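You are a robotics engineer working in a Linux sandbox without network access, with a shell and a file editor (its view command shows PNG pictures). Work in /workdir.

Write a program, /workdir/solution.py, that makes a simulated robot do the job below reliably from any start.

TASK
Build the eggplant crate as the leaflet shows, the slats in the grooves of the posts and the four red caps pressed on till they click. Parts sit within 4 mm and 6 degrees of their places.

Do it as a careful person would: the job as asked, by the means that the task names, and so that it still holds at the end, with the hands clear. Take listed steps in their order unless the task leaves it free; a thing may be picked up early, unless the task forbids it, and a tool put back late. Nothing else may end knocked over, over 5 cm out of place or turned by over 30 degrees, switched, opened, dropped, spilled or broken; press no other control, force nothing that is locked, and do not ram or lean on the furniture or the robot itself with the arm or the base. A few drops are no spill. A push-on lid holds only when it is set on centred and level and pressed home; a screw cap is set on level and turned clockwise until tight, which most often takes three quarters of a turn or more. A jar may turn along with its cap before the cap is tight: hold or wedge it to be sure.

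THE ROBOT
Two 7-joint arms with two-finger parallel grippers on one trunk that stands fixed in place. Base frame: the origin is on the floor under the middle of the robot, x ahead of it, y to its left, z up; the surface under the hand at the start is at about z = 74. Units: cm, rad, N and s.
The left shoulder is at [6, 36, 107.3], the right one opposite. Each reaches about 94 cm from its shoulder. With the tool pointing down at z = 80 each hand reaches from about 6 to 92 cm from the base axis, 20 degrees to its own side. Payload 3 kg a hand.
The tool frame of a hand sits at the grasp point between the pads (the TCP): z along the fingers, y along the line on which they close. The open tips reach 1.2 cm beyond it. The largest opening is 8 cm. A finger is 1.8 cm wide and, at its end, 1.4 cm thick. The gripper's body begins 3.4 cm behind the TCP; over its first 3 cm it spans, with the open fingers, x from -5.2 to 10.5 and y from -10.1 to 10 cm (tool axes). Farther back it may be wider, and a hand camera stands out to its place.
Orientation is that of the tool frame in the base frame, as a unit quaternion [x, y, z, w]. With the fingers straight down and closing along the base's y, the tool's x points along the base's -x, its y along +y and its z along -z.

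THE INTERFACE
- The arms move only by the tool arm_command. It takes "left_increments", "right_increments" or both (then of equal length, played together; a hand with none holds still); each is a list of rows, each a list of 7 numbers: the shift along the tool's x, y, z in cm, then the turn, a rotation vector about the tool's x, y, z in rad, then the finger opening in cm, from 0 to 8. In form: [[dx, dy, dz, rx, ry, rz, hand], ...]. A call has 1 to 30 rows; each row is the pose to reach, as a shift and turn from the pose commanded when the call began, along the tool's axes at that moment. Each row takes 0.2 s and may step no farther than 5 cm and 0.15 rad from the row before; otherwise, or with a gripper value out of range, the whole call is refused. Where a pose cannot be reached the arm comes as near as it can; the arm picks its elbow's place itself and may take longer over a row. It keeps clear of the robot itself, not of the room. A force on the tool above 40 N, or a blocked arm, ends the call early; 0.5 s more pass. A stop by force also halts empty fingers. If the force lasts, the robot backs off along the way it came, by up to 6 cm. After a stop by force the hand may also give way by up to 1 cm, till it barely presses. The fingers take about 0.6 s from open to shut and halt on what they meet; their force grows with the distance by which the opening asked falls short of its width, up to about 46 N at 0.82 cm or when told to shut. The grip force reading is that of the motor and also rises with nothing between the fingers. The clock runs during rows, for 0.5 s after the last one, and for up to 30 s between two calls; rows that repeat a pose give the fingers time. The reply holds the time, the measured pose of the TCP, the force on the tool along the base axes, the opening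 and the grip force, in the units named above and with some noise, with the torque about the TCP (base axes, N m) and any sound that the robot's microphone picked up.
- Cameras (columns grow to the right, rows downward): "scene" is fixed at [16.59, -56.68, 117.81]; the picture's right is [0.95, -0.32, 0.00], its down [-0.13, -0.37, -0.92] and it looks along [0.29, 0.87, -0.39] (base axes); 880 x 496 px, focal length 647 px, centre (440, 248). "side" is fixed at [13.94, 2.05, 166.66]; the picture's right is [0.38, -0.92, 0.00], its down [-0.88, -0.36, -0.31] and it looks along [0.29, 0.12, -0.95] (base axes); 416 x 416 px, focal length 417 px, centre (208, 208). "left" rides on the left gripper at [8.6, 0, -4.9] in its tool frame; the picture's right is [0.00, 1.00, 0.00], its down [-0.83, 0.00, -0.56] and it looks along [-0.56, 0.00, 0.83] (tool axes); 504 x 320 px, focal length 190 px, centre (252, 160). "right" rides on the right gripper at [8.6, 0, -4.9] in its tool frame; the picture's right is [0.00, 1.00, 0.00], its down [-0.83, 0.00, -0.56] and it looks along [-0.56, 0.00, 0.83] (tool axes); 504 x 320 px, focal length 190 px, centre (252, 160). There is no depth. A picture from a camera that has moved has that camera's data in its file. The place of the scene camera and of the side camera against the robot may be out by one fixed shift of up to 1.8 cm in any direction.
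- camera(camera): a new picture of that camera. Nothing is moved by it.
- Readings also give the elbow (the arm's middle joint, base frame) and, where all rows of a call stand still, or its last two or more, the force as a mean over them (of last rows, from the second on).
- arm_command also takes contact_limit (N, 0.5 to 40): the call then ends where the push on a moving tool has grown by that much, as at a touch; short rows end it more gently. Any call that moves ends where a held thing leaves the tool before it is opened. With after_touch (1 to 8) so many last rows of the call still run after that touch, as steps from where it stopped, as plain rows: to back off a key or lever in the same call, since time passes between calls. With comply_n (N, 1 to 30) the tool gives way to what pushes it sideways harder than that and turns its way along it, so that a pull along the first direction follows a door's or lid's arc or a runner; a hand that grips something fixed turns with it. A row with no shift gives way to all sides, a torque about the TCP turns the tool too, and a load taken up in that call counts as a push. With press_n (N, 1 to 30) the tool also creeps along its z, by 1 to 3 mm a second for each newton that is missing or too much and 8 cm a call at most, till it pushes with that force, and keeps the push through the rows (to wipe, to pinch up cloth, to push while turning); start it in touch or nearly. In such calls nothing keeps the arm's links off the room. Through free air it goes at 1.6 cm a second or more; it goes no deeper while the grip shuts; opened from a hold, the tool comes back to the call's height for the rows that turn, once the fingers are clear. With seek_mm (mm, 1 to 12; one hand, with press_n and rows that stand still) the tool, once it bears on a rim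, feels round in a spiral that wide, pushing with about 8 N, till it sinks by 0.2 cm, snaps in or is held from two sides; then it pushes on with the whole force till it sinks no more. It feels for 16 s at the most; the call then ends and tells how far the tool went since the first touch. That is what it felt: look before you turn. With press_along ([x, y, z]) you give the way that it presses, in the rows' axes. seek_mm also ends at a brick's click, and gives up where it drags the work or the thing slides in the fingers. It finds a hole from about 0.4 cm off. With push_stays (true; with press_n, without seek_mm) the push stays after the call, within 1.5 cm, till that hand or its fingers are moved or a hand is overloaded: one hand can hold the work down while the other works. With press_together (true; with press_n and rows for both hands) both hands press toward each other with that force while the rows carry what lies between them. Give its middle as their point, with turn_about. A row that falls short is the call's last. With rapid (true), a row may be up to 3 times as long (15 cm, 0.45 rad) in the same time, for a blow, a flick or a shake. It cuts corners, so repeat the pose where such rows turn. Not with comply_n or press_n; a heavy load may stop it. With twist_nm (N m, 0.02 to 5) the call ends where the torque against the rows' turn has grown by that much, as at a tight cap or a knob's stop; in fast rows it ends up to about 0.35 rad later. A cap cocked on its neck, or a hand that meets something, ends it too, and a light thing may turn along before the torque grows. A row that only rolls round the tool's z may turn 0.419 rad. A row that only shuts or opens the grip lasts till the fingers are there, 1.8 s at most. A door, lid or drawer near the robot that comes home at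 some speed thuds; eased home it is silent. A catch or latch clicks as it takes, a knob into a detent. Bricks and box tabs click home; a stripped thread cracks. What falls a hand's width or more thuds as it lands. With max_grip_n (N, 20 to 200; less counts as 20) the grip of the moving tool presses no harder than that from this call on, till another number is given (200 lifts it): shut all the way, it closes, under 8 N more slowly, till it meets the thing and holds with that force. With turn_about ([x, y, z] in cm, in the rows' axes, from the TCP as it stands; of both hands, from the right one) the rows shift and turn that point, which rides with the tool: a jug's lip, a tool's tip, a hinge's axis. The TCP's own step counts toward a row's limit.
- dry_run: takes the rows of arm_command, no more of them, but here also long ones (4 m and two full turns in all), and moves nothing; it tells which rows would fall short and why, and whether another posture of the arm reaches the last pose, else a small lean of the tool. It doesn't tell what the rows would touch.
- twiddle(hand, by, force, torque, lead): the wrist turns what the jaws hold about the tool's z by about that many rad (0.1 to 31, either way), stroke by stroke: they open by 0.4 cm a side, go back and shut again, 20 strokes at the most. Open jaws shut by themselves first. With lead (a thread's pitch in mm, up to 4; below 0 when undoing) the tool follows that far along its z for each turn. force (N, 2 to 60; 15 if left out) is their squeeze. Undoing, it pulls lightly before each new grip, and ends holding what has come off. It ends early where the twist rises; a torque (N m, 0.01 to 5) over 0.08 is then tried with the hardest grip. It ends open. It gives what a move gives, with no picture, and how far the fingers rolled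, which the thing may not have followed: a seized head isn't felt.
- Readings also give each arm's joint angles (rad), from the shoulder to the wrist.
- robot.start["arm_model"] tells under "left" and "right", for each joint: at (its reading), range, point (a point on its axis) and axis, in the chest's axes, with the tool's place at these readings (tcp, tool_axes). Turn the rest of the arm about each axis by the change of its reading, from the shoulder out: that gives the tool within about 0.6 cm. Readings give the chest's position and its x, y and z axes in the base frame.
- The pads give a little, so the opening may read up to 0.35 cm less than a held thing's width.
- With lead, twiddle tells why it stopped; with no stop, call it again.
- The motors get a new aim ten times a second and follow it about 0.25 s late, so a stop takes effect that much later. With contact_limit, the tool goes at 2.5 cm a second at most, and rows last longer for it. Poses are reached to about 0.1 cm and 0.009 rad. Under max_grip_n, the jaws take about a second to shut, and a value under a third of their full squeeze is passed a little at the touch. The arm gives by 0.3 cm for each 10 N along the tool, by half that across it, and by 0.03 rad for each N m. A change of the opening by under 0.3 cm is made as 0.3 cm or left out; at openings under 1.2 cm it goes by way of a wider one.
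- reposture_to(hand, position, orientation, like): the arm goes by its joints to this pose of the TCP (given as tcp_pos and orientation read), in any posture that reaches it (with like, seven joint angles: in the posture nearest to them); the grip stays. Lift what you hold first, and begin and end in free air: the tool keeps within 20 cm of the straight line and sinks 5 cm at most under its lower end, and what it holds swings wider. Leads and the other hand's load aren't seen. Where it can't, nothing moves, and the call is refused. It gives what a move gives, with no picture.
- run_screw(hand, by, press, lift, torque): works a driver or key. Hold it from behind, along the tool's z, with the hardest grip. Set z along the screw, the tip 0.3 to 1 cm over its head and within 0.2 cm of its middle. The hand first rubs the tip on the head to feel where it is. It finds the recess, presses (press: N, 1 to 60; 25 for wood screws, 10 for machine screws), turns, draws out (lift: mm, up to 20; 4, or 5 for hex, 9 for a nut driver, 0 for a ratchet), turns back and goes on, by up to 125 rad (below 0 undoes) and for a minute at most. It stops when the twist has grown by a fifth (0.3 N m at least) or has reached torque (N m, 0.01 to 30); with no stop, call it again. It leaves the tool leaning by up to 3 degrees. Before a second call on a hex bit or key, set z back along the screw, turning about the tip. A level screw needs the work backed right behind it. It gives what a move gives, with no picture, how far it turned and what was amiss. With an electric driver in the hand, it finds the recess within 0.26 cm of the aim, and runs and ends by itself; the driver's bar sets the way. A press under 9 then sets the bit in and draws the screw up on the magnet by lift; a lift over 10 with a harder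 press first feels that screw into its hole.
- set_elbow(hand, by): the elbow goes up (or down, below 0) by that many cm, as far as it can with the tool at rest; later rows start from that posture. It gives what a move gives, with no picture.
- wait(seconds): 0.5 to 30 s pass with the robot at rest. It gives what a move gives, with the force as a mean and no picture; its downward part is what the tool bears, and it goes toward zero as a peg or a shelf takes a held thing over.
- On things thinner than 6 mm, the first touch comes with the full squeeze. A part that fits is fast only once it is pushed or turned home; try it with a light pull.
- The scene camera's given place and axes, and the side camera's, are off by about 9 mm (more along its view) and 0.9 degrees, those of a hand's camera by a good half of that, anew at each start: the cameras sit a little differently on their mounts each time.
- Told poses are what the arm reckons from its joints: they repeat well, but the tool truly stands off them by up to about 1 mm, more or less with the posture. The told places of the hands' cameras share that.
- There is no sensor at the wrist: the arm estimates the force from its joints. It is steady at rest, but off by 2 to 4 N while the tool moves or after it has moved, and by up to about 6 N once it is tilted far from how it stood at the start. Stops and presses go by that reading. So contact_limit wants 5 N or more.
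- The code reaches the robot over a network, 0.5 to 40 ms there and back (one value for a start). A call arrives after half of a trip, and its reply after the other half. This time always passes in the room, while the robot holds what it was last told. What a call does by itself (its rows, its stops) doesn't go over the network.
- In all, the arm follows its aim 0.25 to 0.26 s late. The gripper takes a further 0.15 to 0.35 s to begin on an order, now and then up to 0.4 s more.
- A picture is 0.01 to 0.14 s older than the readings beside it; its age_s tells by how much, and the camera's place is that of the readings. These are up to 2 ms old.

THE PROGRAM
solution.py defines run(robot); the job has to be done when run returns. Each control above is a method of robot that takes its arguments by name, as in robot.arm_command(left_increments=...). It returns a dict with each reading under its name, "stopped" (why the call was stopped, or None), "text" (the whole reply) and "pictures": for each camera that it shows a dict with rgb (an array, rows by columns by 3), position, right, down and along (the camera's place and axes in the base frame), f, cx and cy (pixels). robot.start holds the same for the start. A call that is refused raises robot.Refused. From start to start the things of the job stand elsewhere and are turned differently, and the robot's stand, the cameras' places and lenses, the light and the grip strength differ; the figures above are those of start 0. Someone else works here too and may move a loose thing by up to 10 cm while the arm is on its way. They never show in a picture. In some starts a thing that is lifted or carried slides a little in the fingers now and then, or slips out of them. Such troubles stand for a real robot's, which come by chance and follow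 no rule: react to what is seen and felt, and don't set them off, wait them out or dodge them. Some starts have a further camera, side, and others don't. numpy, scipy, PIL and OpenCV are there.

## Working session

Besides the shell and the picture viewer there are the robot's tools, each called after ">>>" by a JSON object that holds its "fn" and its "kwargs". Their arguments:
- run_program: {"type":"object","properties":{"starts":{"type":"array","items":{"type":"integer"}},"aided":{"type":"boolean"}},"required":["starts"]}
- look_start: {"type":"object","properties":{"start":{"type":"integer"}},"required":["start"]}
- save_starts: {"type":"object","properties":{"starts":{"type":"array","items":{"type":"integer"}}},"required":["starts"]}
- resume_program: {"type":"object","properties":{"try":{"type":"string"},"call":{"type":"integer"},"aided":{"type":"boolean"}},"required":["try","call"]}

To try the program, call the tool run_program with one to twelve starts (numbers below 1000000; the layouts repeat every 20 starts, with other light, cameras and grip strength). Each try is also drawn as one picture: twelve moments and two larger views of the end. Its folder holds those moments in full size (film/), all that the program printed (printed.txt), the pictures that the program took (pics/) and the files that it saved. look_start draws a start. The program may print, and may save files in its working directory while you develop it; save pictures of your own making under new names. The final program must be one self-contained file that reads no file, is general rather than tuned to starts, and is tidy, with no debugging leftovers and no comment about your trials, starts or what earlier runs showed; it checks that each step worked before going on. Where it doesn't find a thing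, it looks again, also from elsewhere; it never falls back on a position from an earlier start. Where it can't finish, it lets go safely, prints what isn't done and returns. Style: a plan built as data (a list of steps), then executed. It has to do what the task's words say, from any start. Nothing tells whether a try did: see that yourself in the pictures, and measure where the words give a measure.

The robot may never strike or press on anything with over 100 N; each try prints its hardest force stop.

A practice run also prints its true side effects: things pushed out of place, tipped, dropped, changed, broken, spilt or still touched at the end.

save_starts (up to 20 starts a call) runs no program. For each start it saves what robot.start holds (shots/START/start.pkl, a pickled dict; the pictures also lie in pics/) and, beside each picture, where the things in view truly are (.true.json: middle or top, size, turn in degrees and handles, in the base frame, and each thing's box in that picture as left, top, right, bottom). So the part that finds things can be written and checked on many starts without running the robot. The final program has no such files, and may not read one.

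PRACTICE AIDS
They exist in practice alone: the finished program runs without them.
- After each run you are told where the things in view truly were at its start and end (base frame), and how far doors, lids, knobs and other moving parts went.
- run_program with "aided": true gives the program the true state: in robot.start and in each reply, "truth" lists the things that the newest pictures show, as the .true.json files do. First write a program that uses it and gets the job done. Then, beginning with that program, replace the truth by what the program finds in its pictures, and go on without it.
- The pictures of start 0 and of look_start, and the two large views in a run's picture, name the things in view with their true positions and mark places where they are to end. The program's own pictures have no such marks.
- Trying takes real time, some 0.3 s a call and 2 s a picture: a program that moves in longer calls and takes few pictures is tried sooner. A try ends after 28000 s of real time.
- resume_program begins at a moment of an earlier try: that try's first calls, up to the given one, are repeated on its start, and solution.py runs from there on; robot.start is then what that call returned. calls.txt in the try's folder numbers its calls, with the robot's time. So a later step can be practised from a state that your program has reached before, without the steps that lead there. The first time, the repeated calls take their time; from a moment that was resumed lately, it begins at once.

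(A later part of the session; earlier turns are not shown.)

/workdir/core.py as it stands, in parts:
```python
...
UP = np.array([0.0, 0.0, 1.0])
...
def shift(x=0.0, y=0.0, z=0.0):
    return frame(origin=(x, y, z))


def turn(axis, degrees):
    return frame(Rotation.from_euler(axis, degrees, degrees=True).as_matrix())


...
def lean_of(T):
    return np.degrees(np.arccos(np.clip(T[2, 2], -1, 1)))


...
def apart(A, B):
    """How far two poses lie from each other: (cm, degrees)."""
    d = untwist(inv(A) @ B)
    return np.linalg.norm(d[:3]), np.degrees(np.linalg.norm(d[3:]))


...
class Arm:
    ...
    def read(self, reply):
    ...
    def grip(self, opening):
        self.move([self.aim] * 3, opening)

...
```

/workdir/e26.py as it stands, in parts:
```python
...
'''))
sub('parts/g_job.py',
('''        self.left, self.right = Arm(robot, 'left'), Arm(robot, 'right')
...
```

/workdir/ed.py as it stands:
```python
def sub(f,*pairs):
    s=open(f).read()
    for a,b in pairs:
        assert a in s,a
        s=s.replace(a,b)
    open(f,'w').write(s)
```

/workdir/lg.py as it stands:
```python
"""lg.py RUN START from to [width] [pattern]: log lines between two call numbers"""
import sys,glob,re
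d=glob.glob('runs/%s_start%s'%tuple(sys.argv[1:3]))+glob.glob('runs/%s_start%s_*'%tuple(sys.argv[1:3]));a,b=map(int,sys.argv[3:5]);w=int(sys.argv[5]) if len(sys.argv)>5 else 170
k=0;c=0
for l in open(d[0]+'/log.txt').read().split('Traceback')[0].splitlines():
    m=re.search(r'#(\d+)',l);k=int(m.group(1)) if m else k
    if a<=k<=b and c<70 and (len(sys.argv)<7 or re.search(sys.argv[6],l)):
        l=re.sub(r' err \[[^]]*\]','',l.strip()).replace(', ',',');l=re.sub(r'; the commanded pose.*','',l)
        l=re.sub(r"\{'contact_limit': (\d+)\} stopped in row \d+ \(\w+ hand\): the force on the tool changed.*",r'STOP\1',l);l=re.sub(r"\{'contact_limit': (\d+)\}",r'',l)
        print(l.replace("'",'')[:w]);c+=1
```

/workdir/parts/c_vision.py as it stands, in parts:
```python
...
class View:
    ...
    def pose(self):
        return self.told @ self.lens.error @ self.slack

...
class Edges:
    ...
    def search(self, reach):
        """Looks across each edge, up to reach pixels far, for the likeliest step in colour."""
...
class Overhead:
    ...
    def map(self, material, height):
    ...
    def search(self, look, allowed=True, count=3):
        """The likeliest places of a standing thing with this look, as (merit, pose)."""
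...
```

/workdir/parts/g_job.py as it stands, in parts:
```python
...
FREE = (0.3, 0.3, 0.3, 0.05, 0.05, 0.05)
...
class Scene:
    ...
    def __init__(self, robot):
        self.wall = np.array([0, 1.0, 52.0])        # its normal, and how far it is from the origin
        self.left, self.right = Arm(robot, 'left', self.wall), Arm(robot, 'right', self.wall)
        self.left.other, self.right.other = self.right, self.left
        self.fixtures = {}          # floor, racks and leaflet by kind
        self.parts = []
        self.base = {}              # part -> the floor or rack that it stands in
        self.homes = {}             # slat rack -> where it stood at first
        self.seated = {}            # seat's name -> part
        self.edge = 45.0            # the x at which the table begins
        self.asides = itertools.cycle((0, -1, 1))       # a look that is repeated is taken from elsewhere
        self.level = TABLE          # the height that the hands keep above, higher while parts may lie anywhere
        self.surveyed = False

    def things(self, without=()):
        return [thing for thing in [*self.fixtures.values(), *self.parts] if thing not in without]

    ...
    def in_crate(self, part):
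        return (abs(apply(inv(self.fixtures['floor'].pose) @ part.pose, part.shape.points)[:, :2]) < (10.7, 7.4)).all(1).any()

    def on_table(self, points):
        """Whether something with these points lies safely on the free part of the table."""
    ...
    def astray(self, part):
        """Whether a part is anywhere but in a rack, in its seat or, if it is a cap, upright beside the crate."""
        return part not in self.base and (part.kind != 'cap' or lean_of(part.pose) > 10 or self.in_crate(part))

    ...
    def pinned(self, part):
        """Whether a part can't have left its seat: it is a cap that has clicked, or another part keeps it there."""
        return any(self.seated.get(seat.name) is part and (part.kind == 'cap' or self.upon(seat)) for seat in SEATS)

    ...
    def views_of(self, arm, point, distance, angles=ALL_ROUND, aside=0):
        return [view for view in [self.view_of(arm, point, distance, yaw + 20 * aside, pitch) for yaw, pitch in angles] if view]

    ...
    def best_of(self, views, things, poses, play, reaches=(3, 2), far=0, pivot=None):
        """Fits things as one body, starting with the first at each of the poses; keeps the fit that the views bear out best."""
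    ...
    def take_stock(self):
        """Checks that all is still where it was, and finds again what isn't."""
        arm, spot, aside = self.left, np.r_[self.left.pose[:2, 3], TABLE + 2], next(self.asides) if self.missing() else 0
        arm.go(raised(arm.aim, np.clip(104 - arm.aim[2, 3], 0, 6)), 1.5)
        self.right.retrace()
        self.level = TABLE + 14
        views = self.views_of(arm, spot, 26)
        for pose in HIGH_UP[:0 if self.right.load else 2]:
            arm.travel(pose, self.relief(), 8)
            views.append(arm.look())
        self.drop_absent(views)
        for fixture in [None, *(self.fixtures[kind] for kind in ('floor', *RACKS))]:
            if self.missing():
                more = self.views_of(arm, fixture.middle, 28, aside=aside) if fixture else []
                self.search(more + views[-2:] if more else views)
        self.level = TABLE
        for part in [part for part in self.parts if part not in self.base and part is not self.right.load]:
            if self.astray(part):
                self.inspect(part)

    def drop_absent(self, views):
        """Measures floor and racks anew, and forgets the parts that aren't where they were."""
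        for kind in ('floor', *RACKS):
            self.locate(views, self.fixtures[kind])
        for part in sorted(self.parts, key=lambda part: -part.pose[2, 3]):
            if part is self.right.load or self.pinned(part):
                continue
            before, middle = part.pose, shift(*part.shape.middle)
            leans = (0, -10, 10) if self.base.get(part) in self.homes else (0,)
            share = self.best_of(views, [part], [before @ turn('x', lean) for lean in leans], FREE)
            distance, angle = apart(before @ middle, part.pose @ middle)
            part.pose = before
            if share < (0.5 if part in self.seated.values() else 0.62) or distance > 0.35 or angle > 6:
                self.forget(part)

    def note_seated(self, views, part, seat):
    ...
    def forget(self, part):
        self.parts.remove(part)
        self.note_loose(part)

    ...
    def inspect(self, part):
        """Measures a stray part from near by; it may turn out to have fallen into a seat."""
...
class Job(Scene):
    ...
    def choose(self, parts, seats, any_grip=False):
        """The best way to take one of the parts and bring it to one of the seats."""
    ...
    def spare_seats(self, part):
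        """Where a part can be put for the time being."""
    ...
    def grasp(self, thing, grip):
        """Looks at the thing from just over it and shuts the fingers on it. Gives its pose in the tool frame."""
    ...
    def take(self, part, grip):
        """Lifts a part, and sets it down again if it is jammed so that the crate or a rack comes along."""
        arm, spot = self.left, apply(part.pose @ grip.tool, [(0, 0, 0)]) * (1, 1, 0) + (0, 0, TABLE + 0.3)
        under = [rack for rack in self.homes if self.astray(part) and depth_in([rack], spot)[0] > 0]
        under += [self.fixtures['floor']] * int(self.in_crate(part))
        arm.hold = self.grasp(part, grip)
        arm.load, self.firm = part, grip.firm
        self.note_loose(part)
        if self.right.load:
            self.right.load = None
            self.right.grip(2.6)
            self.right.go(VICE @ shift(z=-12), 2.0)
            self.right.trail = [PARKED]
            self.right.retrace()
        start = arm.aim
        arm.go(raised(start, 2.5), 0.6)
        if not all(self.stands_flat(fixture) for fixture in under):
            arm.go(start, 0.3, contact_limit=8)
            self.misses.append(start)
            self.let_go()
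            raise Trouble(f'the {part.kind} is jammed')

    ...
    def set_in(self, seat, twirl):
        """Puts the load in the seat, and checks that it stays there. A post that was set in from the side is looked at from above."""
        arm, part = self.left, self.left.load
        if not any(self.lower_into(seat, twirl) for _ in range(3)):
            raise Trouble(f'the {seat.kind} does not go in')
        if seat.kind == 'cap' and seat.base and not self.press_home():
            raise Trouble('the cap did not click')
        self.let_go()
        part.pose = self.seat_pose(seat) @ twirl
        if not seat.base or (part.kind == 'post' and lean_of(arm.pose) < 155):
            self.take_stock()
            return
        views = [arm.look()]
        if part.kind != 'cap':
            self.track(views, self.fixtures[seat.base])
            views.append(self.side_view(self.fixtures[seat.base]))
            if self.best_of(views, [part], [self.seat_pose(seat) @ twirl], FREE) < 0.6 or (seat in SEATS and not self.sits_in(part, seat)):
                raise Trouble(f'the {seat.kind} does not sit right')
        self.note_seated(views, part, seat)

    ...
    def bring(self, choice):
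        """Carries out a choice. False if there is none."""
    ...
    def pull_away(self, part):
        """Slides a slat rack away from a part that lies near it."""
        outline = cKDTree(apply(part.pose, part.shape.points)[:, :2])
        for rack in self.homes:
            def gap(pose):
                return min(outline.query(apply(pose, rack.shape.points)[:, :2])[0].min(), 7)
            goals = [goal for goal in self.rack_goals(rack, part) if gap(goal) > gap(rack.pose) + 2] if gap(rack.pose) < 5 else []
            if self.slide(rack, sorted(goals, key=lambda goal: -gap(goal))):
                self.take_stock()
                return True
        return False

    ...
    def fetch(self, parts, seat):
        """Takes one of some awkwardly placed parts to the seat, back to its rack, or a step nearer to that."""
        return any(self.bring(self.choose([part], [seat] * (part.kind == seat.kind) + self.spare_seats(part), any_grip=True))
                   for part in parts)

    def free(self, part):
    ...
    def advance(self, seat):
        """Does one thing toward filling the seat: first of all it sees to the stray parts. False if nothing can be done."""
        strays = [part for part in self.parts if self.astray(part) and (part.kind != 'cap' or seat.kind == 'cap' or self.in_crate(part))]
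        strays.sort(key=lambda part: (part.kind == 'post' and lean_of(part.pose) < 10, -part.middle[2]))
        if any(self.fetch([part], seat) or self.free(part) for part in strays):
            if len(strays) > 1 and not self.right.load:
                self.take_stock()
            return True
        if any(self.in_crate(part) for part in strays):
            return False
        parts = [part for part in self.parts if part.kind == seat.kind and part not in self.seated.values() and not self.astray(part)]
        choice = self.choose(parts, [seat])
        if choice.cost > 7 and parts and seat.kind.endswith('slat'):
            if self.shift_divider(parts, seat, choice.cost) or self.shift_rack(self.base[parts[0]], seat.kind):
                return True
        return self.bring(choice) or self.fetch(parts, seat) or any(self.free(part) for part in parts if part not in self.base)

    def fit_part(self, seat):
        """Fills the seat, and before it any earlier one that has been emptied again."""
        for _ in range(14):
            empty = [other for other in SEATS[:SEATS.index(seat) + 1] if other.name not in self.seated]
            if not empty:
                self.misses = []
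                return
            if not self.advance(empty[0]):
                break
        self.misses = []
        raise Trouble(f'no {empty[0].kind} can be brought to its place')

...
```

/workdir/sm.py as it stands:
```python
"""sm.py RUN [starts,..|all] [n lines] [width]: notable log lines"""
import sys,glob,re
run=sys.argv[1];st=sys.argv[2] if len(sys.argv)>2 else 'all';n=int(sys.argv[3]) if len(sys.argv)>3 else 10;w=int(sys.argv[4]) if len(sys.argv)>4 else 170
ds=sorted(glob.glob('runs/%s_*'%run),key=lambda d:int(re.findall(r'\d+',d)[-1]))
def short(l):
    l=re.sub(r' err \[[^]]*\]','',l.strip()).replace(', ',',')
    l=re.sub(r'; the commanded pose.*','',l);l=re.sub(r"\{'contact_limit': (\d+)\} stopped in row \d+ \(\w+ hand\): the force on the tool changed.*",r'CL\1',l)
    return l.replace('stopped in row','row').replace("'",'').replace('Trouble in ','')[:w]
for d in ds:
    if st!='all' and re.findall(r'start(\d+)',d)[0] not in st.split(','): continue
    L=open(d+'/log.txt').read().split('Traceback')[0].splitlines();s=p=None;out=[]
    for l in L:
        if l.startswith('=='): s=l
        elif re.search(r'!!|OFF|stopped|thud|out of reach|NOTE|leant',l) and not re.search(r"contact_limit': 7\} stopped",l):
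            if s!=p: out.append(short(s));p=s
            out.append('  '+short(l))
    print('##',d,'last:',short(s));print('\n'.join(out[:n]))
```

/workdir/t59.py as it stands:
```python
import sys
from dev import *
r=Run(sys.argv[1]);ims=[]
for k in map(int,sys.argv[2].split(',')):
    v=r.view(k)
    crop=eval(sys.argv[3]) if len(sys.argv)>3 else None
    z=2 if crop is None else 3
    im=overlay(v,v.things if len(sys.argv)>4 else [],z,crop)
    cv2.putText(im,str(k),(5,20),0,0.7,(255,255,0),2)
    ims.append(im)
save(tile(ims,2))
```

```bash
cd /workdir && python lg.py 029 133 504 575 230 | cut -c1-230 | head -90; ls runs/029_start133 runs/029_start133/film | head -60
```

```text
== fit_part (long slat,1,0) #504 t 1402
NOTE   choose 5.0 (long slat,1,0) w0.7   long slat (57.16 43.04 74.83|156.9 0.2 -0.0) at [53,45,79,-23,12,28] put [60,30,80,-91,30,-1] open 2.0 1.1s
#506 l (52.83 44.93 84.00|-23.1 29.8 0.0) w 1.96 F [0.31,-1.49,-0.28] ey 42
best long slat (57.13 43.09 74.82|156.8 0.2 0.0) d [0.05 -0.03 -0.01|0.0 0.1 -0.1] 0.95
#508 l (52.78 44.87 79.03|-23.1 29.8 0.0) w 1.96 F [0.09,-1.16,-1.31] ey 44 
#509 l (52.82 44.87 79.04|-23.1 30.1 0.1) w 0.62 F [-0.04,-0.53,-0.84] ey 44
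#510 l (52.79 44.87 81.52|-23.1 30.1 0.1) w 0.62 F [-0.18,-1.26,-2.62] ey 43
truth #511 LOAD d[-0.05,-0.09,-0.01] tilt 0/0.2
best long rack (60.08 47.38 73.96|-23.7 0.0 0.2) d [-0.00 0.05 -0.02|0.2 0.1 0.0] 0.88
#513 l (59.47 30.30 91.94|-90.8 30.2 0.3) w 0.62 F [-1.82,-0.71,0.55] ey 37
#515 r (67.12 4.20 101.50|109.8 -34.8 0.3) w 8.01 F [0.62,-0.21,-0.53] ey -18
truth #516 LOAD d[-0.13,-0.01,-0.11] tilt 0/0.4
fit #516 floor 6 v1 (65.67 25.48 74.03|88.8 -0.2 -0.0) d [-0.01 -0.02 0.00|-0.0 -0.0 -0.0] sup 0.89 1370
fit #517 floor 6 v1 (65.67 25.48 74.03|88.8 -0.2 -0.0) d [-0.00 -0.00 0.00|0.0 0.0 0.0] sup 0.91 1336 lens [-0.06 0.20 0.12|-0.3 -0.3 0.1]
fit #517 post 1 v2 (59.28 16.10 75.81|-1.4 -0.1 0.2) d [-0.00 0.01 0.00|-0.0 -0.0 0.2] sup 0.88 216
fit #517 post 1 v2 (59.67 35.10 75.86|-91.0 0.1 0.0) d [0.01 -0.01 0.00|0.0 0.0 -0.1] sup 0.93 323
best long slat (59.40 25.65 87.74|88.9 -0.1 -0.3) d [-0.03 0.03 0.07|0.1 0.1 -0.2] 0.84
#518 l (59.57 30.25 90.25|-91.5 27.5 -0.2) w 0.62 F [-2.03,-1.32,0.36] ey 38
#520 l (59.62 30.27 80.25|-91.1 30.3 0.1) w 0.62 F [-1.58,-0.42,8.46] ey 38 
#521 l (59.62 30.26 80.27|-91.1 30.3 0.1) w 1.82 F [0.36,-1.19,1.68] ey 38
#522 l (59.58 30.28 85.96|-91.1 30.3 0.1) w 1.82 F [-1.38,-0.11,0.56] ey 37
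fit #523 floor 6 v1 (65.68 25.47 74.03|88.9 -0.2 -0.0) d [-0.01 -0.01 -0.01|0.0 0.0 0.1] sup 0.89 1533
fit #524 floor 6 v1 (65.68 25.47 74.03|88.9 -0.2 -0.0) d [0.00 -0.00 0.00|-0.0 0.0 0.0] sup 0.89 1226 lens [-0.12 0.19 0.07|-0.4 -0.2 0.0]
best long slat (59.58 25.64 75.97|89.1 -1.0 -0.4) d [0.07 -0.10 0.14|-0.4 -0.8 0.2] 0.91
best long slat (59.53 25.58 75.83|89.0 -0.2 0.1) d [-0.00 -0.05 0.00|0.1 -0.0 0.1] 0.90
== take_stock #524 t 1441
#525 l (59.53 30.27 91.97|-91.1 30.3 0.1) w 1.82 F [-0.17,-0.49,0.84] ey 37
#526 r (41.97 -42.02 105.97|50.1 -10.1 -0.4) w 8.01 F [0.67,-0.18,-0.23] ey -50
#528 l (56.47 30.35 93.35|0.0 10.0 0.2) w 7.98 F [0.82,0.51,-1.13] ey 37
#531 l (59.54 30.39 93.61|65.0 19.7 -0.3) w 7.98 F [0.21,0.78,-1.3] ey 39
#534 l (57.23 34.33 93.04|-60.0 4.9 0.2) w 7.98 F [1.04,-0.72,0.69] ey 38
#537 l (61.08 33.00 93.30|-120.1 10.2 0.0) w 7.98 F [-1.01,0.21,0.44] ey 39
#540 l (43.87 18.04 109.91|-0.1 19.8 -0.1) w 7.98 F [0.6,-0.96,-0.3] ey 29
#543 l (59.86 17.99 109.87|0.0 14.9 0.1) w 7.98 F [1.66,0.26,-0.49] ey 37
best floor (65.68 25.48 74.03|88.8 -0.1 0.1) d [0.01 0.00 0.00|0.1 0.0 -0.1] 0.88
best long rack (60.06 47.34 73.98|-23.6 -0.1 -0.0) d [-0.00 0.00 0.00|-0.0 0.0 0.1] 0.93
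best short rack (55.41 0.11 74.00|3.1 -0.0 -0.0) d [-0.02 -0.01 -0.00|0.0 0.0 0.0] 0.92
best post rack (52.04 27.17 73.99|-3.9 -0.1 0.0) d [-0.00 -0.01 0.00|0.0 0.0 0.0] 0.91
best long slat (50.95 33.97 76.38|134.8 -0.7 90.8) d [-0.05 0.05 0.05|0.2 -0.1 0.7] 0.88
best long slat (59.57 25.62 75.95|88.8 -0.9 -0.3) d [0.02 -0.05 0.11|-0.5 -0.7 -0.2] 0.87
best long slat (71.89 25.38 75.85|88.4 0.2 -1.2) d [0.00 -0.02 0.02|-1.2 0.4 -0.1] 0.96
best short slat (55.23 3.45 74.81|3.0 -0.1 -1.1) d [-0.02 -0.02 0.01|-0.4 -0.0 -0.0] 0.95
best short slat (55.39 0.10 74.78|3.1 -0.2 0.0) d [-0.01 -0.00 -0.02|-0.0 -0.3 0.0] 0.94
best short slat (55.06 6.88 74.79|2.6 0.4 -0.3) d [0.02 -0.00 -0.00|0.2 0.4 -0.5] 0.94
best short slat (55.64 -3.26 74.85|3.1 -0.4 0.3) d [0.03 0.04 0.05|0.3 -0.3 0.1] 0.94
best long slat (59.40 45.79 74.85|-23.5 -0.1 0.3) d [-0.02 -0.02 0.05|0.1 -0.0 -0.1] 0.96
best divider (55.75 -6.76 74.71|2.6 0.4 -0.5) d [-0.01 -0.09 -0.09|-0.4 0.3 -0.2] 0.83
best cap (45.44 36.24 74.41|45.1 -0.2 0.0) d [0.02 0.01 0.02|0.0 -0.2 0.2] 0.92
best cap (50.40 12.20 73.96|12.0 -0.2 -0.9) d [-0.01 -0.06 -0.05|-0.9 -0.2 -0.3] 0.92
best cap (66.55 5.53 74.01|22.3 -0.2 -0.6) d [0.01 -0.01 0.00|-0.6 -0.2 0.0] 0.93
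best cap (56.87 59.45 74.02|-39.7 0.3 2.1) d [-0.03 0.08 0.02|2.1 0.3 0.3] 0.94
#546 l (52.19 35.52 87.23|-0.2 9.8 0.1) w 7.98 F [0.61,0.0,-0.39] ey 41
#549 l (53.12 37.15 89.45|64.9 20.1 -0.1) w 7.98 F [1.06,0.09,-1.28] ey 41
#552 l (51.81 36.55 87.46|-59.9 5.2 0.1) w 7.98 F [1.2,-0.7,-1.03] ey 40
#555 l (52.47 35.68 89.30|-120.1 10.1 -0.0) w 7.98 F [-0.03,-0.3,0.16] ey 38
best long slat (50.94 33.98 76.41|134.8 -0.8 91.5) d [-0.03 0.08 0.04|0.9 -0.1 0.8] 0.83
best long slat (50.94 33.98 76.41|134.8 -0.8 91.6) d [0.00 0.00 0.00|0.1 0.0 -0.0] 0.83
NOTE stock: missing [] astray [(long slat,[52.5,35.5,76.4],92)]
== fit_part (short slat,-1,0) #556 t 1473
NOTE   choose 18.5 right hand w3.4 rough shallow long slat (50.94 33.98 76.41|134.8 -0.8 91.6) at [49,39,77,-45,6,8] put [47,15,100,-90,9,0] open 4.7 2.7s
#558 l (49.22 38.94 82.36|-45.5 9.8 -1.9) w 4.68 F [0.72,-0.87,-0.15] ey 43
best long slat (50.91 33.96 76.43|134.7 -0.9 91.5) d [0.01 0.02 -0.03|-0.1 -0.0 0.1] 0.96
#560 l (49.23 38.77 77.25|-45.5 10.2 -2.3) w 4.68 F [0.62,-0.88,9.53] ey 45 STOP8
#561 l (49.23 38.77 77.25|-45.6 10.3 -2.2) w 4.68 F [0.6,-0.05,-0.11] ey 45
#562 l (49.22 38.76 77.26|-45.5 10.2 -2.2) w 3.3 F [0.54,-0.11,-0.95] ey 45
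#563 l (49.18 38.78 79.79|-45.4 10.3 -2.2) w 3.3 F [-0.82,0.65,-1.32] ey 44
truth #564 LOAD d[-0.15,-0.11,0.1] tilt 89/92.1; OFF long slat [59.4,25.4,79.8] d[-0.1,-0.2,1.8] tilt 12
best floor (65.65 25.46 74.03|90.9 -0.6 0.1) d [-0.02 0.03 -0.00|0.0 -0.5 2.1] 0.61
== hand_over right hand  #564 t 1492
#566 l (46.88 14.54 99.81|-89.8 9.3 0.3) w 3.3 F [0.33,-1.37,-0.46] ey 29
runs/029_start133:
calls.txt
film
film.png
log.txt
pics
printed.txt
snaps.pkl
solution.py
state_00_call0.pkl
state_01_call46.pkl
state_02_call66.pkl
state_03_call85.pkl
state_04_call104.pkl
state_05_call123.pkl
state_06_call233.pkl
state_07_call556.pkl
state_08_call623.pkl
state_09_call773.pkl
state_10_call793.pkl
state_11_call813.pkl
state_12_call842.pkl
state_13_call863.pkl
state_14_call882.pkl
state_15_call892.pkl
state_16_call910.pkl
state_17_call929.pkl
state_18_call950.pkl
state_20_call1448.pkl
stock_call1403.pkl
stock_call1429.pkl
stock_call163.pkl
stock_call300.pkl
stock_call368.pkl
stock_call436.pkl
stock_call504.pkl
stock_call556.pkl
stock_call712.pkl
tape.pkl

runs/029_start133/film:
00_0s.png
01_47s.png
02_143s.png
03_206s.png
04_337s.png
05_468s.png
06_736s.png
07_1047s.png
08_1293s.png
09_1510s.png
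10_1858s.png
11_2144s.png
```

```bash
cd /workdir && python lg.py 029 133 688 813 200 'best|==|NOTE|truth|STOP' | grep -v "cap\|short slat\|rack" | cut -c1-200 | head -50; python t59.py 029_start133 564,689,791,792 "(100,20,420,300)" 2>&1 | tail -3; grep -n "camera" runs/029_start133/calls.txt | awk '{print $1}' | tr '\n' ' ' | cut -c1-50
```

```text
== take_stock #688 t 1797
best floor (65.71 25.57 74.06|89.1 -0.1 0.0) d [0.11 -0.04 -0.00|0.0 0.0 0.1] 0.80
best long slat (59.57 25.68 75.81|89.1 -0.5 -0.2) d [0.00 -0.02 -0.06|-0.3 -0.5 -0.0] 0.51
best long slat (71.96 25.50 75.87|88.7 -0.1 -1.6) d [-0.00 -0.06 0.02|-1.6 -0.0 -0.0] 0.94
best divider (55.80 -6.71 74.69|3.1 0.2 0.1) d [0.01 -0.06 -0.13|0.2 0.0 0.1] 0.92
best long slat (59.44 45.78 74.84|-23.5 -0.1 0.5) d [-0.01 -0.06 0.04|0.3 -0.0 -0.1] 0.96
best long slat (62.20 52.03 74.81|-23.6 -0.5 -0.4) d [0.01 -0.05 0.02|-0.4 -0.3 -0.2] 0.82
NOTE stock: missing [] astray []
truth #765 LOAD d[-0.01,0.11,-0.02] tilt 0/0.3
== fit_part (long slat,-1,1) #773 t 1915
best long slat (62.17 51.99 74.81|-23.4 -0.3 -0.2) d [0.04 -0.01 0.00|-0.3 -0.2 -0.1] 0.85
truth #785 LOAD d[-0.23,-0.04,-0.06] tilt 0/0.4
best long slat (71.86 25.48 87.88|-91.0 0.0 0.4) d [0.05 -0.00 0.12|-0.0 -0.0 0.1] 0.77
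best long slat (71.86 25.45 87.89|-91.0 0.1 0.4) d [0.08 -0.00 0.13|0.0 0.0 0.2] 0.77
best long slat (71.86 25.45 87.90|-91.0 0.1 0.4) d [0.03 -0.00 0.01|0.0 0.1 0.0] 0.77
best long slat (71.94 25.56 80.29|-90.6 -0.1 0.6) d [-0.06 0.06 0.04|0.6 -0.2 0.4] 0.69
best long slat (71.90 25.51 80.25|89.4 -0.1 0.0) d [0.00 -0.02 0.00|0.0 0.0 0.4] 0.71
== fit_part (long slat,1,1) #793 t 1963
best long slat (59.41 45.75 74.80|-23.4 -0.3 0.1) d [-0.00 -0.01 0.00|-0.2 -0.2 0.0] 0.86
truth #805 LOAD d[-0.1,-0.0,0.01] tilt 1/0.4
best long slat (59.52 25.68 87.75|-90.8 0.1 0.4) d [0.02 -0.00 0.04|0.0 0.1 -0.1] 0.84
best long slat (59.48 25.65 80.27|-90.7 -0.6 0.8) d [0.04 0.01 0.05|0.8 -0.7 0.2] 0.64
best long slat (59.46 25.70 80.23|89.2 -0.1 -0.1) d [0.01 0.01 0.00|-0.0 0.0 0.1] 0.60
== slide divider  #813 t 2007
    n=s.snaps.get(k,{});side=s.tape[k-1][1]['camera']
                             ~~~~~~~~~~~~~~^^^^^^^^^^
KeyError: 'camera'
3:3 5:5 8:8 11:11 14:14 17:17 20:20 23:23 26:26 29
```

```bash
cd /workdir && grep -n "camera" runs/029_start133/calls.txt | awk -F: '$1>686 && $1<716 || $1>803&&$1<815{printf "%s ",$1}'; python t59.py 029_start133 564,709,811,812 "(90,30,410,280)" 2>&1 | tail -3
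```

```text
687 688 693 696 699 702 705 709 712 715 805 806 812 813     n=s.snaps.get(k,{});side=s.tape[k-1][1]['camera']
                             ~~~~~~~~~~~~~~^^^^^^^^^^
KeyError: 'camera'
```

View /workdir/v/a.png

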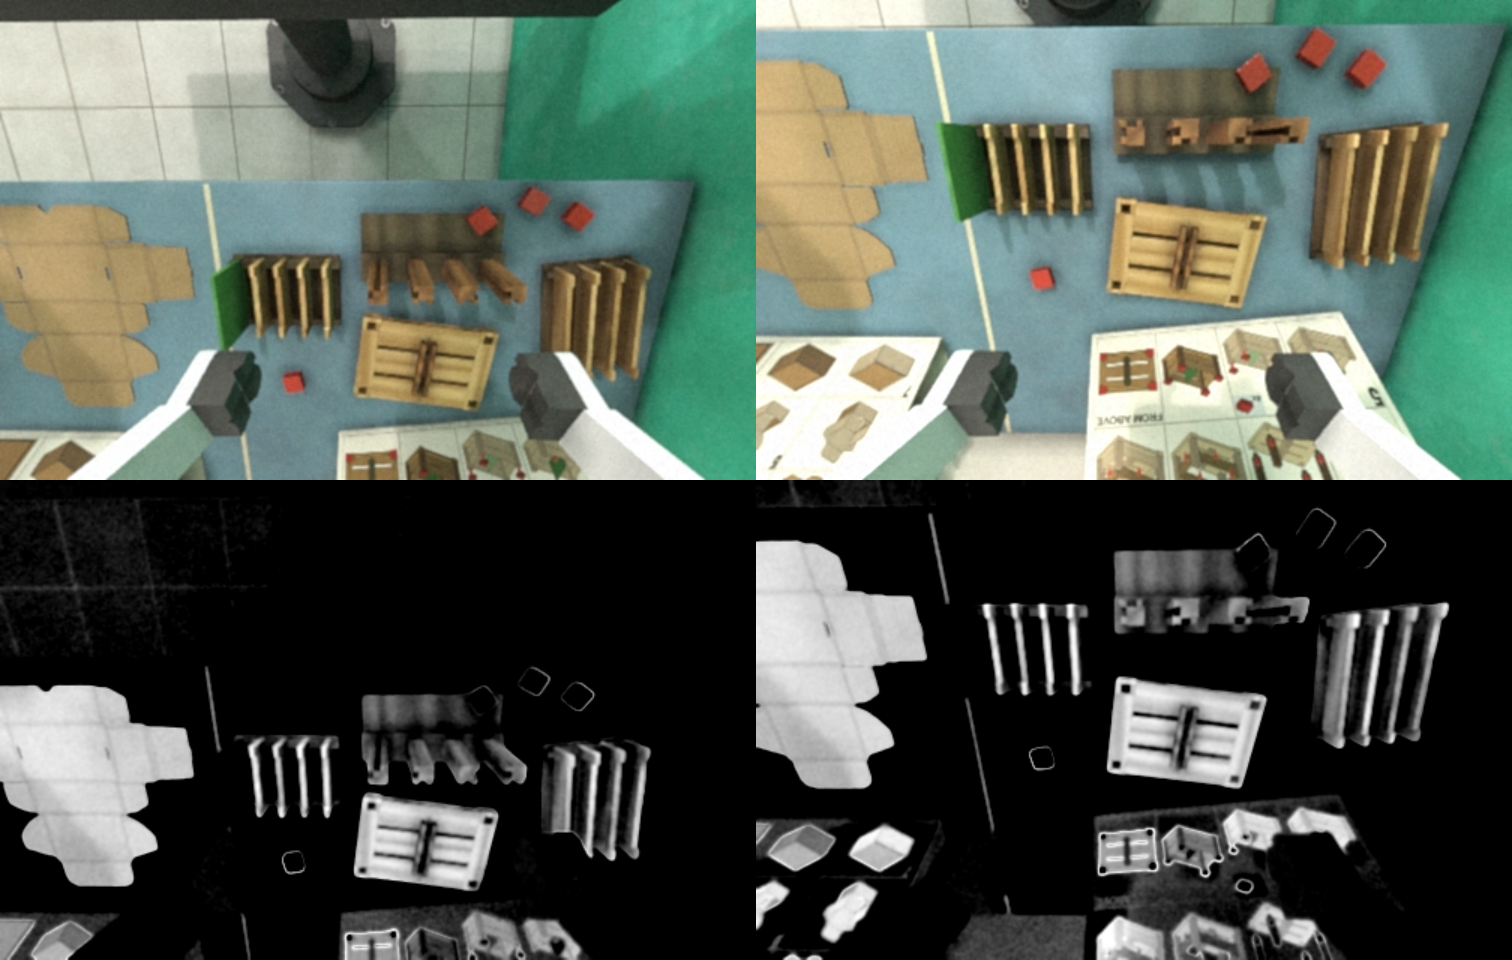

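```bash
cd /workdir && python t59.py 029_start133 564,702,812,813 "(120,40,390,260)" 2>&1 | tail -3
```

```text
(no output)
```

View /workdir/v/a.png

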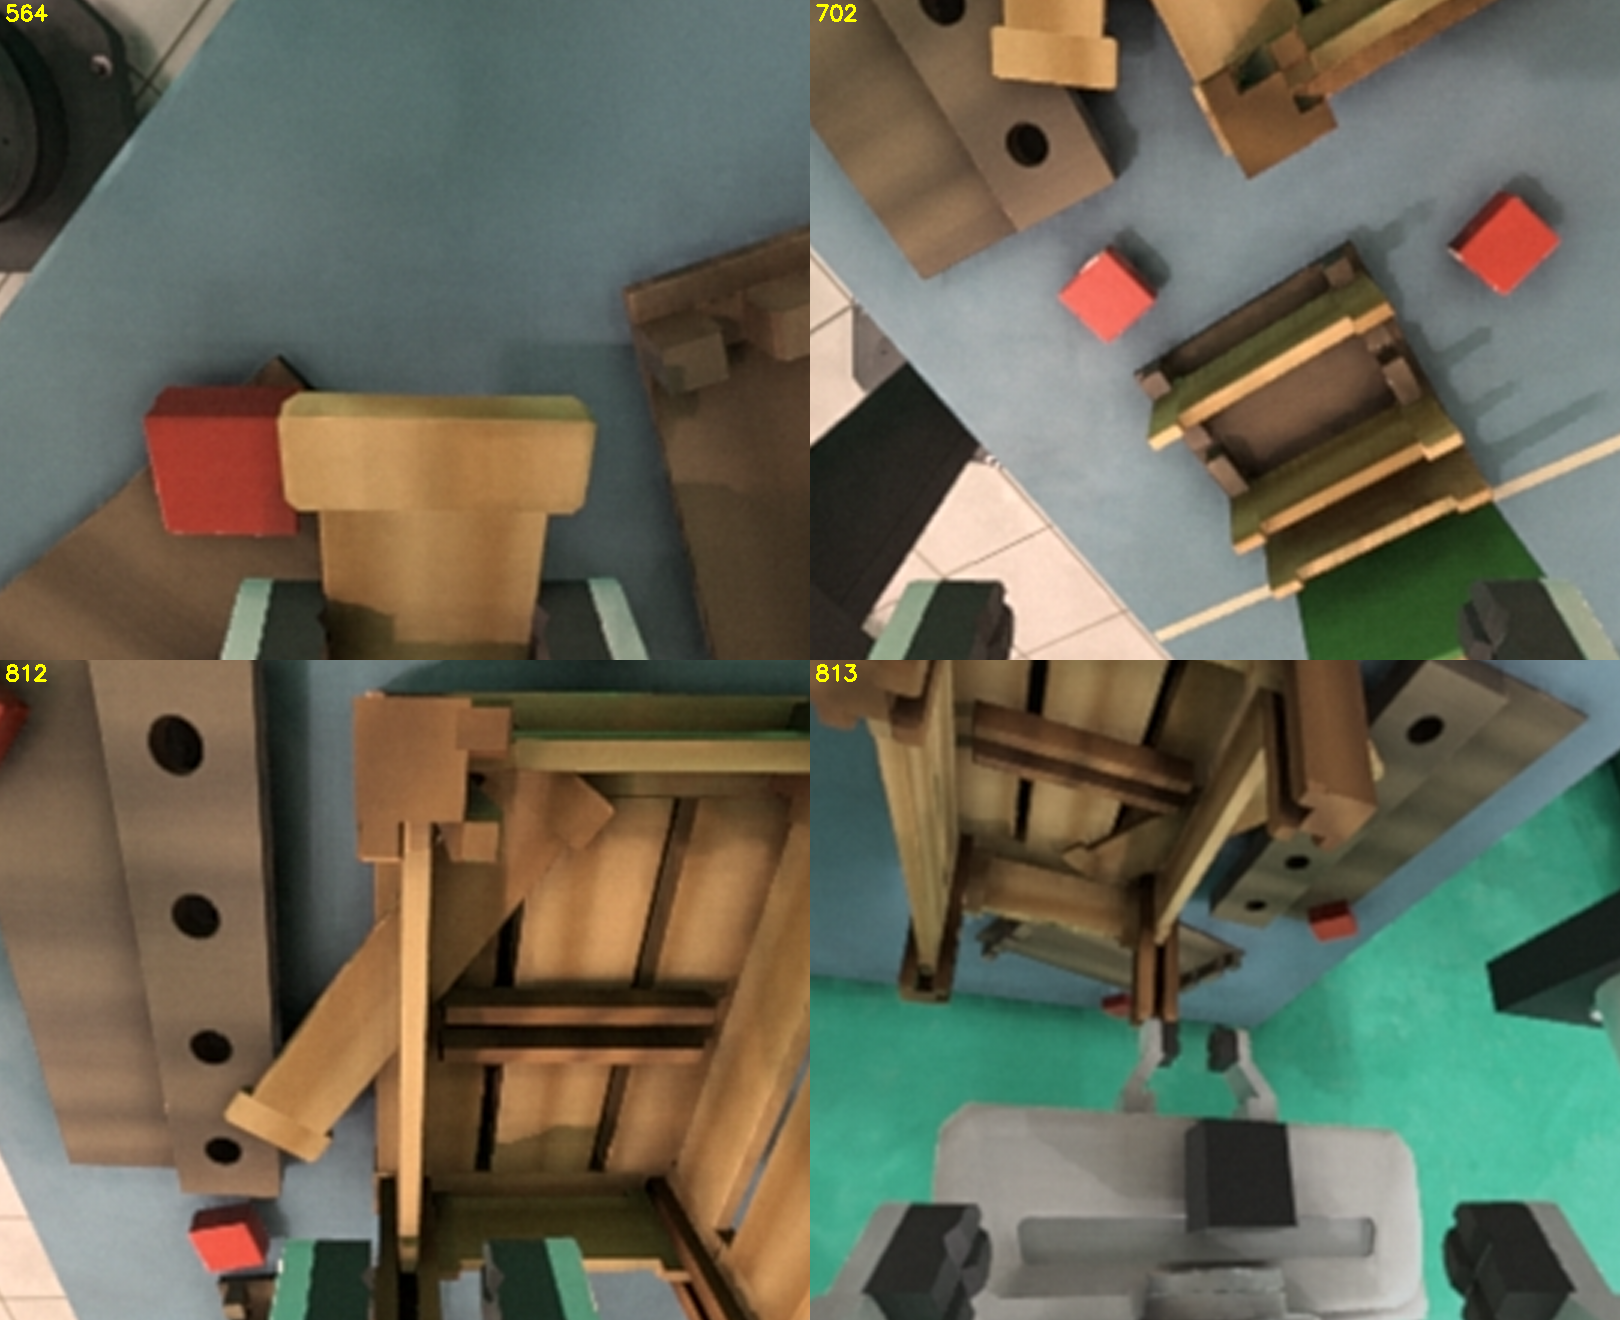

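```bash
cd /workdir && cat > t81.py <<'E'
import glob,re,collections
import numpy as np
out=[]
for d in sorted(glob.glob('runs/02[0-9]_start*')):
    try: L=open(d+'/log.txt').read().splitlines()
    except: continue
    st=None
    for l in L:
        if l.startswith('== take_stock'): st=0;k=re.search(r'#(\d+)',l).group(1);fl=None
        elif l.startswith('=='): st=None
        elif st is not None:
            m=re.match(r'\s+best ([a-z ]+) \((\S+) (\S+) (\S+)\|(\S+) (\S+) (\S+)\) d \[(\S+) (\S+) (\S+)\|(\S+) (\S+) (\S+)\] (\S+)$',l)
            if m:
                kind=m.group(1);v=list(map(float,m.groups()[1:]))
                if kind=='floor' and fl is None: fl=v[:2]
                if kind=='post rack': st=1
                elif st==1 and kind not in('floor','long rack','short rack'):
                    if np.hypot(v[0]-fl[0],v[1]-fl[1])<12 and v[2]>75.6 and abs(v[4])<4 and min(abs(v[5]),180-abs(v[5]))<4: out.append((v[-1],kind,d[5:],k,v[2]))
            elif st==1: st=None
print(len(out))
for k in ('post','long slat','short slat','divider'):
    x=sorted(o for o in out if o[1]==k);print(k,len(x),np.percentile([o[0] for o in x],[1,5,25,50]).round(2))
    for o in x[:12]: print('   ',o)
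E
python t81.py
```

```text
2528
post 1002 [0.39 0.74 0.82 0.87]
    (0.27, 'post', '026_start85', '91', 79.84)
    (0.28, 'post', '022_start69', '88', 79.67)
    (0.29, 'post', '022_start65', '53', 85.34)
    (0.3, 'post', '022_start71', '50', 88.86)
    (0.3, 'post', '027_start111', '50', 83.38)
    (0.3, 'post', '029_start121', '94', 80.75)
    (0.32, 'post', '022_start61', '56', 79.72)
    (0.33, 'post', '020_start45', '53', 85.2)
    (0.34, 'post', '026_start83', '53', 79.77)
    (0.36, 'post', '026_start98', '91', 79.7)
    (0.39, 'post', '026_start80', '291', 79.79)
    (0.39, 'post', '026_start92', '436', 81.21)
long slat 709 [0.41 0.68 0.82 0.87]
    (0.31, 'long slat', '022_start74', '301', 87.75)
    (0.32, 'long slat', '029_start124', '126', 87.8)
    (0.35, 'long slat', '026_start82', '742', 80.18)
    (0.36, 'long slat', '020_start13', '138', 87.25)
    (0.37, 'long slat', '026_start82', '870', 80.04)
    (0.37, 'long slat', '026_start98', '199', 87.81)
    (0.4, 'long slat', '026_start82', '940', 80.23)
    (0.41, 'long slat', '026_start92', '1601', 85.69)
    (0.41, 'long slat', '026_start93', '665', 80.2)
    (0.41, 'long slat', '026_start93', '665', 80.2)
    (0.42, 'long slat', '020_start3', '140', 86.74)
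    (0.43, 'long slat', '026_start87', '215', 85.81)
short slat 549 [0.56 0.69 0.82 0.87]
    (0.28, 'short slat', '022_start77', '267', 87.79)
    (0.29, 'short slat', '029_start132', '172', 87.65)
    (0.3, 'short slat', '020_start12', '259', 86.73)
    (0.4, 'short slat', '022_start65', '826', 76.03)
    (0.52, 'short slat', '022_start74', '301', 75.78)
    (0.56, 'short slat', '027_start103', '392', 75.85)
    (0.56, 'short slat', '029_start135', '241', 80.29)
    (0.58, 'short slat', '022_start61', '1325', 79.87)
    (0.58, 'short slat', '027_start103', '600', 75.82)
    (0.58, 'short slat', '029_start135', '241', 79.8)
    (0.59, 'short slat', '022_start61', '1325', 79.9)
    (0.59, 'short slat', '027_start103', '478', 75.84)
divider 93 [0.38 0.53 0.89 0.92]
    (0.36, 'divider', '026_start93', '741', 75.85)
    (0.38, 'divider', '026_start93', '741', 75.9)
    (0.4, 'divider', '026_start93', '988', 75.78)
    (0.41, 'divider', '026_start93', '988', 75.74)
    (0.53, 'divider', '022_start74', '301', 75.86)
    (0.53, 'divider', '022_start74', '301', 75.88)
    (0.54, 'divider', '022_start61', '1105', 75.84)
    (0.8, 'divider', '028_start125', '635', 75.78)
    (0.86, 'divider', '027_start105', '520', 75.77)
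    (0.86, 'divider', '027_start107', '708', 75.8)
    (0.86, 'divider', '028_start125', '571', 75.86)
    (0.86, 'divider', '028_start125', '593', 75.83)
```

```bash
cd /workdir && python - <<'E'
from ed import sub
sub('parts/g_job.py',
("""        self.surveyed = False

    def things""","""        self.surveyed = False
        self.unsure = False         # whether things may have moved since they were last looked at

    def things"""),
("""            if self.astray(part):
                self.inspect(part)

""","""            if self.astray(part):
                self.inspect(part)
        self.unsure = False

    def still_there(self, views, part):
        \"\"\"How well the views bear out that a part is where it was.\"\"\"
        before, middle = part.pose, shift(*part.shape.middle)
        leans = (0, -10, 10) if self.base.get(part) in self.homes else (0,)
        share = self.best_of(views, [part], [before @ turn('x', lean) for lean in leans], FREE)
        distance, angle = apart(before @ middle, part.pose @ middle)
        part.pose = before
        return share * (distance < 0.35 and angle < 6)

"""),
("""        for part in sorted(self.parts, key=lambda part: -part.pose[2, 3]):
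            if part is self.right.load or self.pinned(part):
                continue
            before, middle = part.pose, shift(*part.shape.middle)
            leans = (0, -10, 10) if self.base.get(part) in self.homes else (0,)
            share = self.best_of(views, [part], [before @ turn('x', lean) for lean in leans], FREE)
            distance, angle = apart(before @ middle, part.pose @ middle)
            part.pose = before
            if share < (0.5 if part in self.seated.values() else 0.62) or distance > 0.35 or angle > 6:
                self.forget(part)
""","""        near_crate = []
        for part in sorted(self.parts, key=lambda part: -part.pose[2, 3]):
            if part is self.right.load or self.pinned(part):
                continue
            share, enough = self.still_there(views, part), 0.62
            if part in self.seated.values() and share < 0.7:
                near_crate = near_crate or self.views_of(self.left, self.fixtures['floor'].middle + 3 * UP, 25)
                share, enough = self.still_there(near_crate or views, part), 0.55
            if share < enough:
                self.forget(part)
"""),
("""        arm.hold = self.grasp(part, grip)
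        arm.load, self.firm = part, grip.firm
""","""        arm.hold = self.grasp(part, grip)
        arm.load, self.firm, self.unsure = part, grip.firm, self.unsure or self.astray(part)
"""),
("""lean_of(arm.pose) < 155):
            self.take_stock()
            return""","""lean_of(arm.pose) < 155):
            self.unsure = True
            return"""),
("""key=lambda goal: -gap(goal))):
                self.take_stock()
""","""key=lambda goal: -gap(goal))):
                self.unsure = True
"""),
("""@ part.pose
                self.take_stock()
                return True""","""@ part.pose
                self.unsure = True
                return True"""),
("""        return any(self.bring(self.choose([part], [seat] * (part.kind == seat.kind) + self.spare_seats(part), any_grip=True))
                   for part in parts)
""","""        def seats(part):
            barred = any(self.astray(other) and self.in_crate(other) for other in self.parts if other is not part)
            return [seat] * (part.kind == seat.kind and not barred) + self.spare_seats(part)

        return any(self.bring(self.choose([part], seats(part), any_grip=True)) for part in parts)
"""),
("""            if len(strays) > 1 and not self.right.load:
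                self.take_stock()
""",""),
("""        for _ in range(14):
            empty =""","""        for _ in range(14):
            if self.unsure and not self.right.load:
                self.take_stock()
            empty ="""),
)
E
python sm.py 029 131 60 220 2>&1 | head -50;python sm.py 029 128 60 220 2>&1 | head -40
```

```text
## runs/029_start131 last: == clear_hands #609 t 1620
== fit_part (long slat,1,0) #204 t 638
  NOTE drop long slat row 2 of 22
  !! fit_part the long slat slipped out of the fingers
== take_stock #213 t 656
  truth #217 OFF long slat [66.3,44.7,77.2] d[-0.9,2.8,0.2] tilt 59
  NOTE stock: missing [] astray [(long slat,[66.4,44.6,77.3],58),(long slat,[67.4,41.5,77.0],169)]
== fit_part (long slat,1,0) #256 t 835
  NOTE choose: none [(long slat,(65.98 46.42 76.09|-167.8 -0.9 -57.8))]
== drag long slat  #256 t 864
  NOTE choose: none [(long slat,(67.55 41.05 79.18|-160.3 0.1 168.8))]
== slide long rack  #256 t 887
  NOTE choose: none [(long slat,(68.42 38.63 74.79|19.8 -0.0 1.0))]
  !! fit_part no long slat can be brought to its place
== take_stock #256 t 889
  NOTE stock: missing [] astray [(long slat,[66.4,44.6,77.3],58),(long slat,[67.4,41.4,77.0],169)]
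== fit_part (long slat,1,0) #299 t 962
  NOTE choose: none [(long slat,(65.99 46.40 76.09|-167.8 -0.9 -57.7))]
== drag long slat  #299 t 996
  NOTE choose: none [(long slat,(67.55 41.04 79.17|-160.3 0.1 168.9))]
== slide long rack  #299 t 1014
  NOTE choose: none [(long slat,(68.44 38.62 74.79|19.9 -0.0 1.0))]
  !! fit_part no long slat can be brought to its place
== take_stock #299 t 1017
  NOTE stock: missing [] astray [(long slat,[66.4,44.6,77.3],58),(long slat,[67.4,41.4,77.0],169)]
== fit_part (long slat,1,0) #342 t 1084
  NOTE choose: none [(long slat,(66.00 46.41 76.10|-167.8 -0.9 -57.8))]
== drag long slat  #342 t 1113
  NOTE choose: none [(long slat,(67.57 41.04 79.17|-160.3 0.1 168.9))]
== slide long rack  #342 t 1128
  NOTE choose: none [(long slat,(68.43 38.63 74.79|19.9 -0.0 1.0))]
  !! fit_part no long slat can be brought to its place
== take_stock #342 t 1130
  NOTE stock: missing [] astray [(long slat,[66.4,44.6,77.3],58),(long slat,[67.4,41.4,77.0],169)]
== fit_part (long slat,1,0) #385 t 1187
  NOTE choose: none [(long slat,(65.99 46.41 76.10|-167.8 -0.8 -57.6))]
== drag long slat  #385 t 1213
  NOTE choose: none [(long slat,(67.57 41.04 79.18|-160.3 0.1 168.8))]
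== slide long rack  #385 t 1237
  NOTE choose: none [(long slat,(68.46 38.63 74.79|19.9 -0.0 1.0))]
  !! fit_part no long slat can be brought to its place
== take_stock #385 t 1239
  NOTE stock: missing [] astray [(long slat,[66.4,44.6,77.3],58),(long slat,[67.4,41.4,77.0],169)]
== fit_part (long slat,1,0) #431 t 1298
  NOTE choose: none [(long slat,(66.00 46.41 76.11|-167.8 -0.8 -57.8))]
== drag long slat  #431 t 1316
  NOTE choose: none [(long slat,(67.55 41.05 79.18|-160.3 0.1 168.9))]
== slide long rack  #431 t 1326
  NOTE choose: none [(long slat,(68.45 38.63 74.79|19.9 -0.0 1.0))]
  !! fit_part no long slat can be brought to its place
## runs/029_start128 last: == clear_hands #1138 t 1861
== slide divider  #180 t 611
  NOTE drop short slat row 1 of 34
  !! fit_part the short slat slipped out of the fingers
== take_stock #247 t 707
  truth #251 OFF short slat [74.4,-4.0,77.0] d[0.5,3.3,0.0] tilt 0
  NOTE stock: missing [] astray []
== fit_part (long slat,1,1) #325 t 916
  !! fit_part the long slat slipped out of the fingers
== take_stock #332 t 928
  truth #336 OFF long slat [66.2,34.6,77.0] d[0.4,-0.0,-2.5] tilt 0
  NOTE stock: missing [] astray []
== fit_part (divider,) #423 t 1171
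  NOTE   choose 6.0 rack w0.7   divider (77.73 -14.49 74.80|-6.7 0.1 0.2) at [73,-14,82,173,-4,-30] put [69,-13,82,173,-4,-30] open 2.0 1.8s
  NOTE drop divider row 3 of 20
  !! fit_part the divider slipped out of the fingers
== take_stock #451 t 1217
  truth #777 OFF divider [74.3,-14.8,76.3] d[1.3,-7.5,-10.0] tilt 90
  NOTE stock: missing [] astray [(divider,[74.2,-14.7,76.3],90)]
== fit_part (divider,) #821 t 1545
  NOTE choose: none [(divider,(74.74 -10.68 76.32|172.6 0.3 -90.3))]
== drag divider  #821 t 1547
  !! fit_part no divider can be brought to its place
== take_stock #821 t 1547
  NOTE stock: missing [] astray [(divider,[74.2,-14.7,76.3],90)]
== fit_part (divider,) #860 t 1586
  NOTE choose: none [(divider,(74.74 -10.68 76.33|172.6 0.3 -90.2))]
== drag divider  #860 t 1587
  !! fit_part no divider can be brought to its place
== take_stock #860 t 1587
  NOTE stock: missing [] astray [(divider,[74.2,-14.8,76.3],90)]
== fit_part (divider,) #899 t 1627
  NOTE choose: none [(divider,(74.73 -10.69 76.34|172.6 0.3 -90.4))]
== drag divider  #899 t 1628
  !! fit_part no divider can be brought to its place
== take_stock #899 t 1628
  NOTE stock: missing [] astray [(divider,[74.2,-14.8,76.3],90)]
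== fit_part (divider,) #938 t 1667
  NOTE choose: none [(divider,(74.73 -10.69 76.35|172.6 0.3 -90.4))]
== drag divider  #938 t 1668
```

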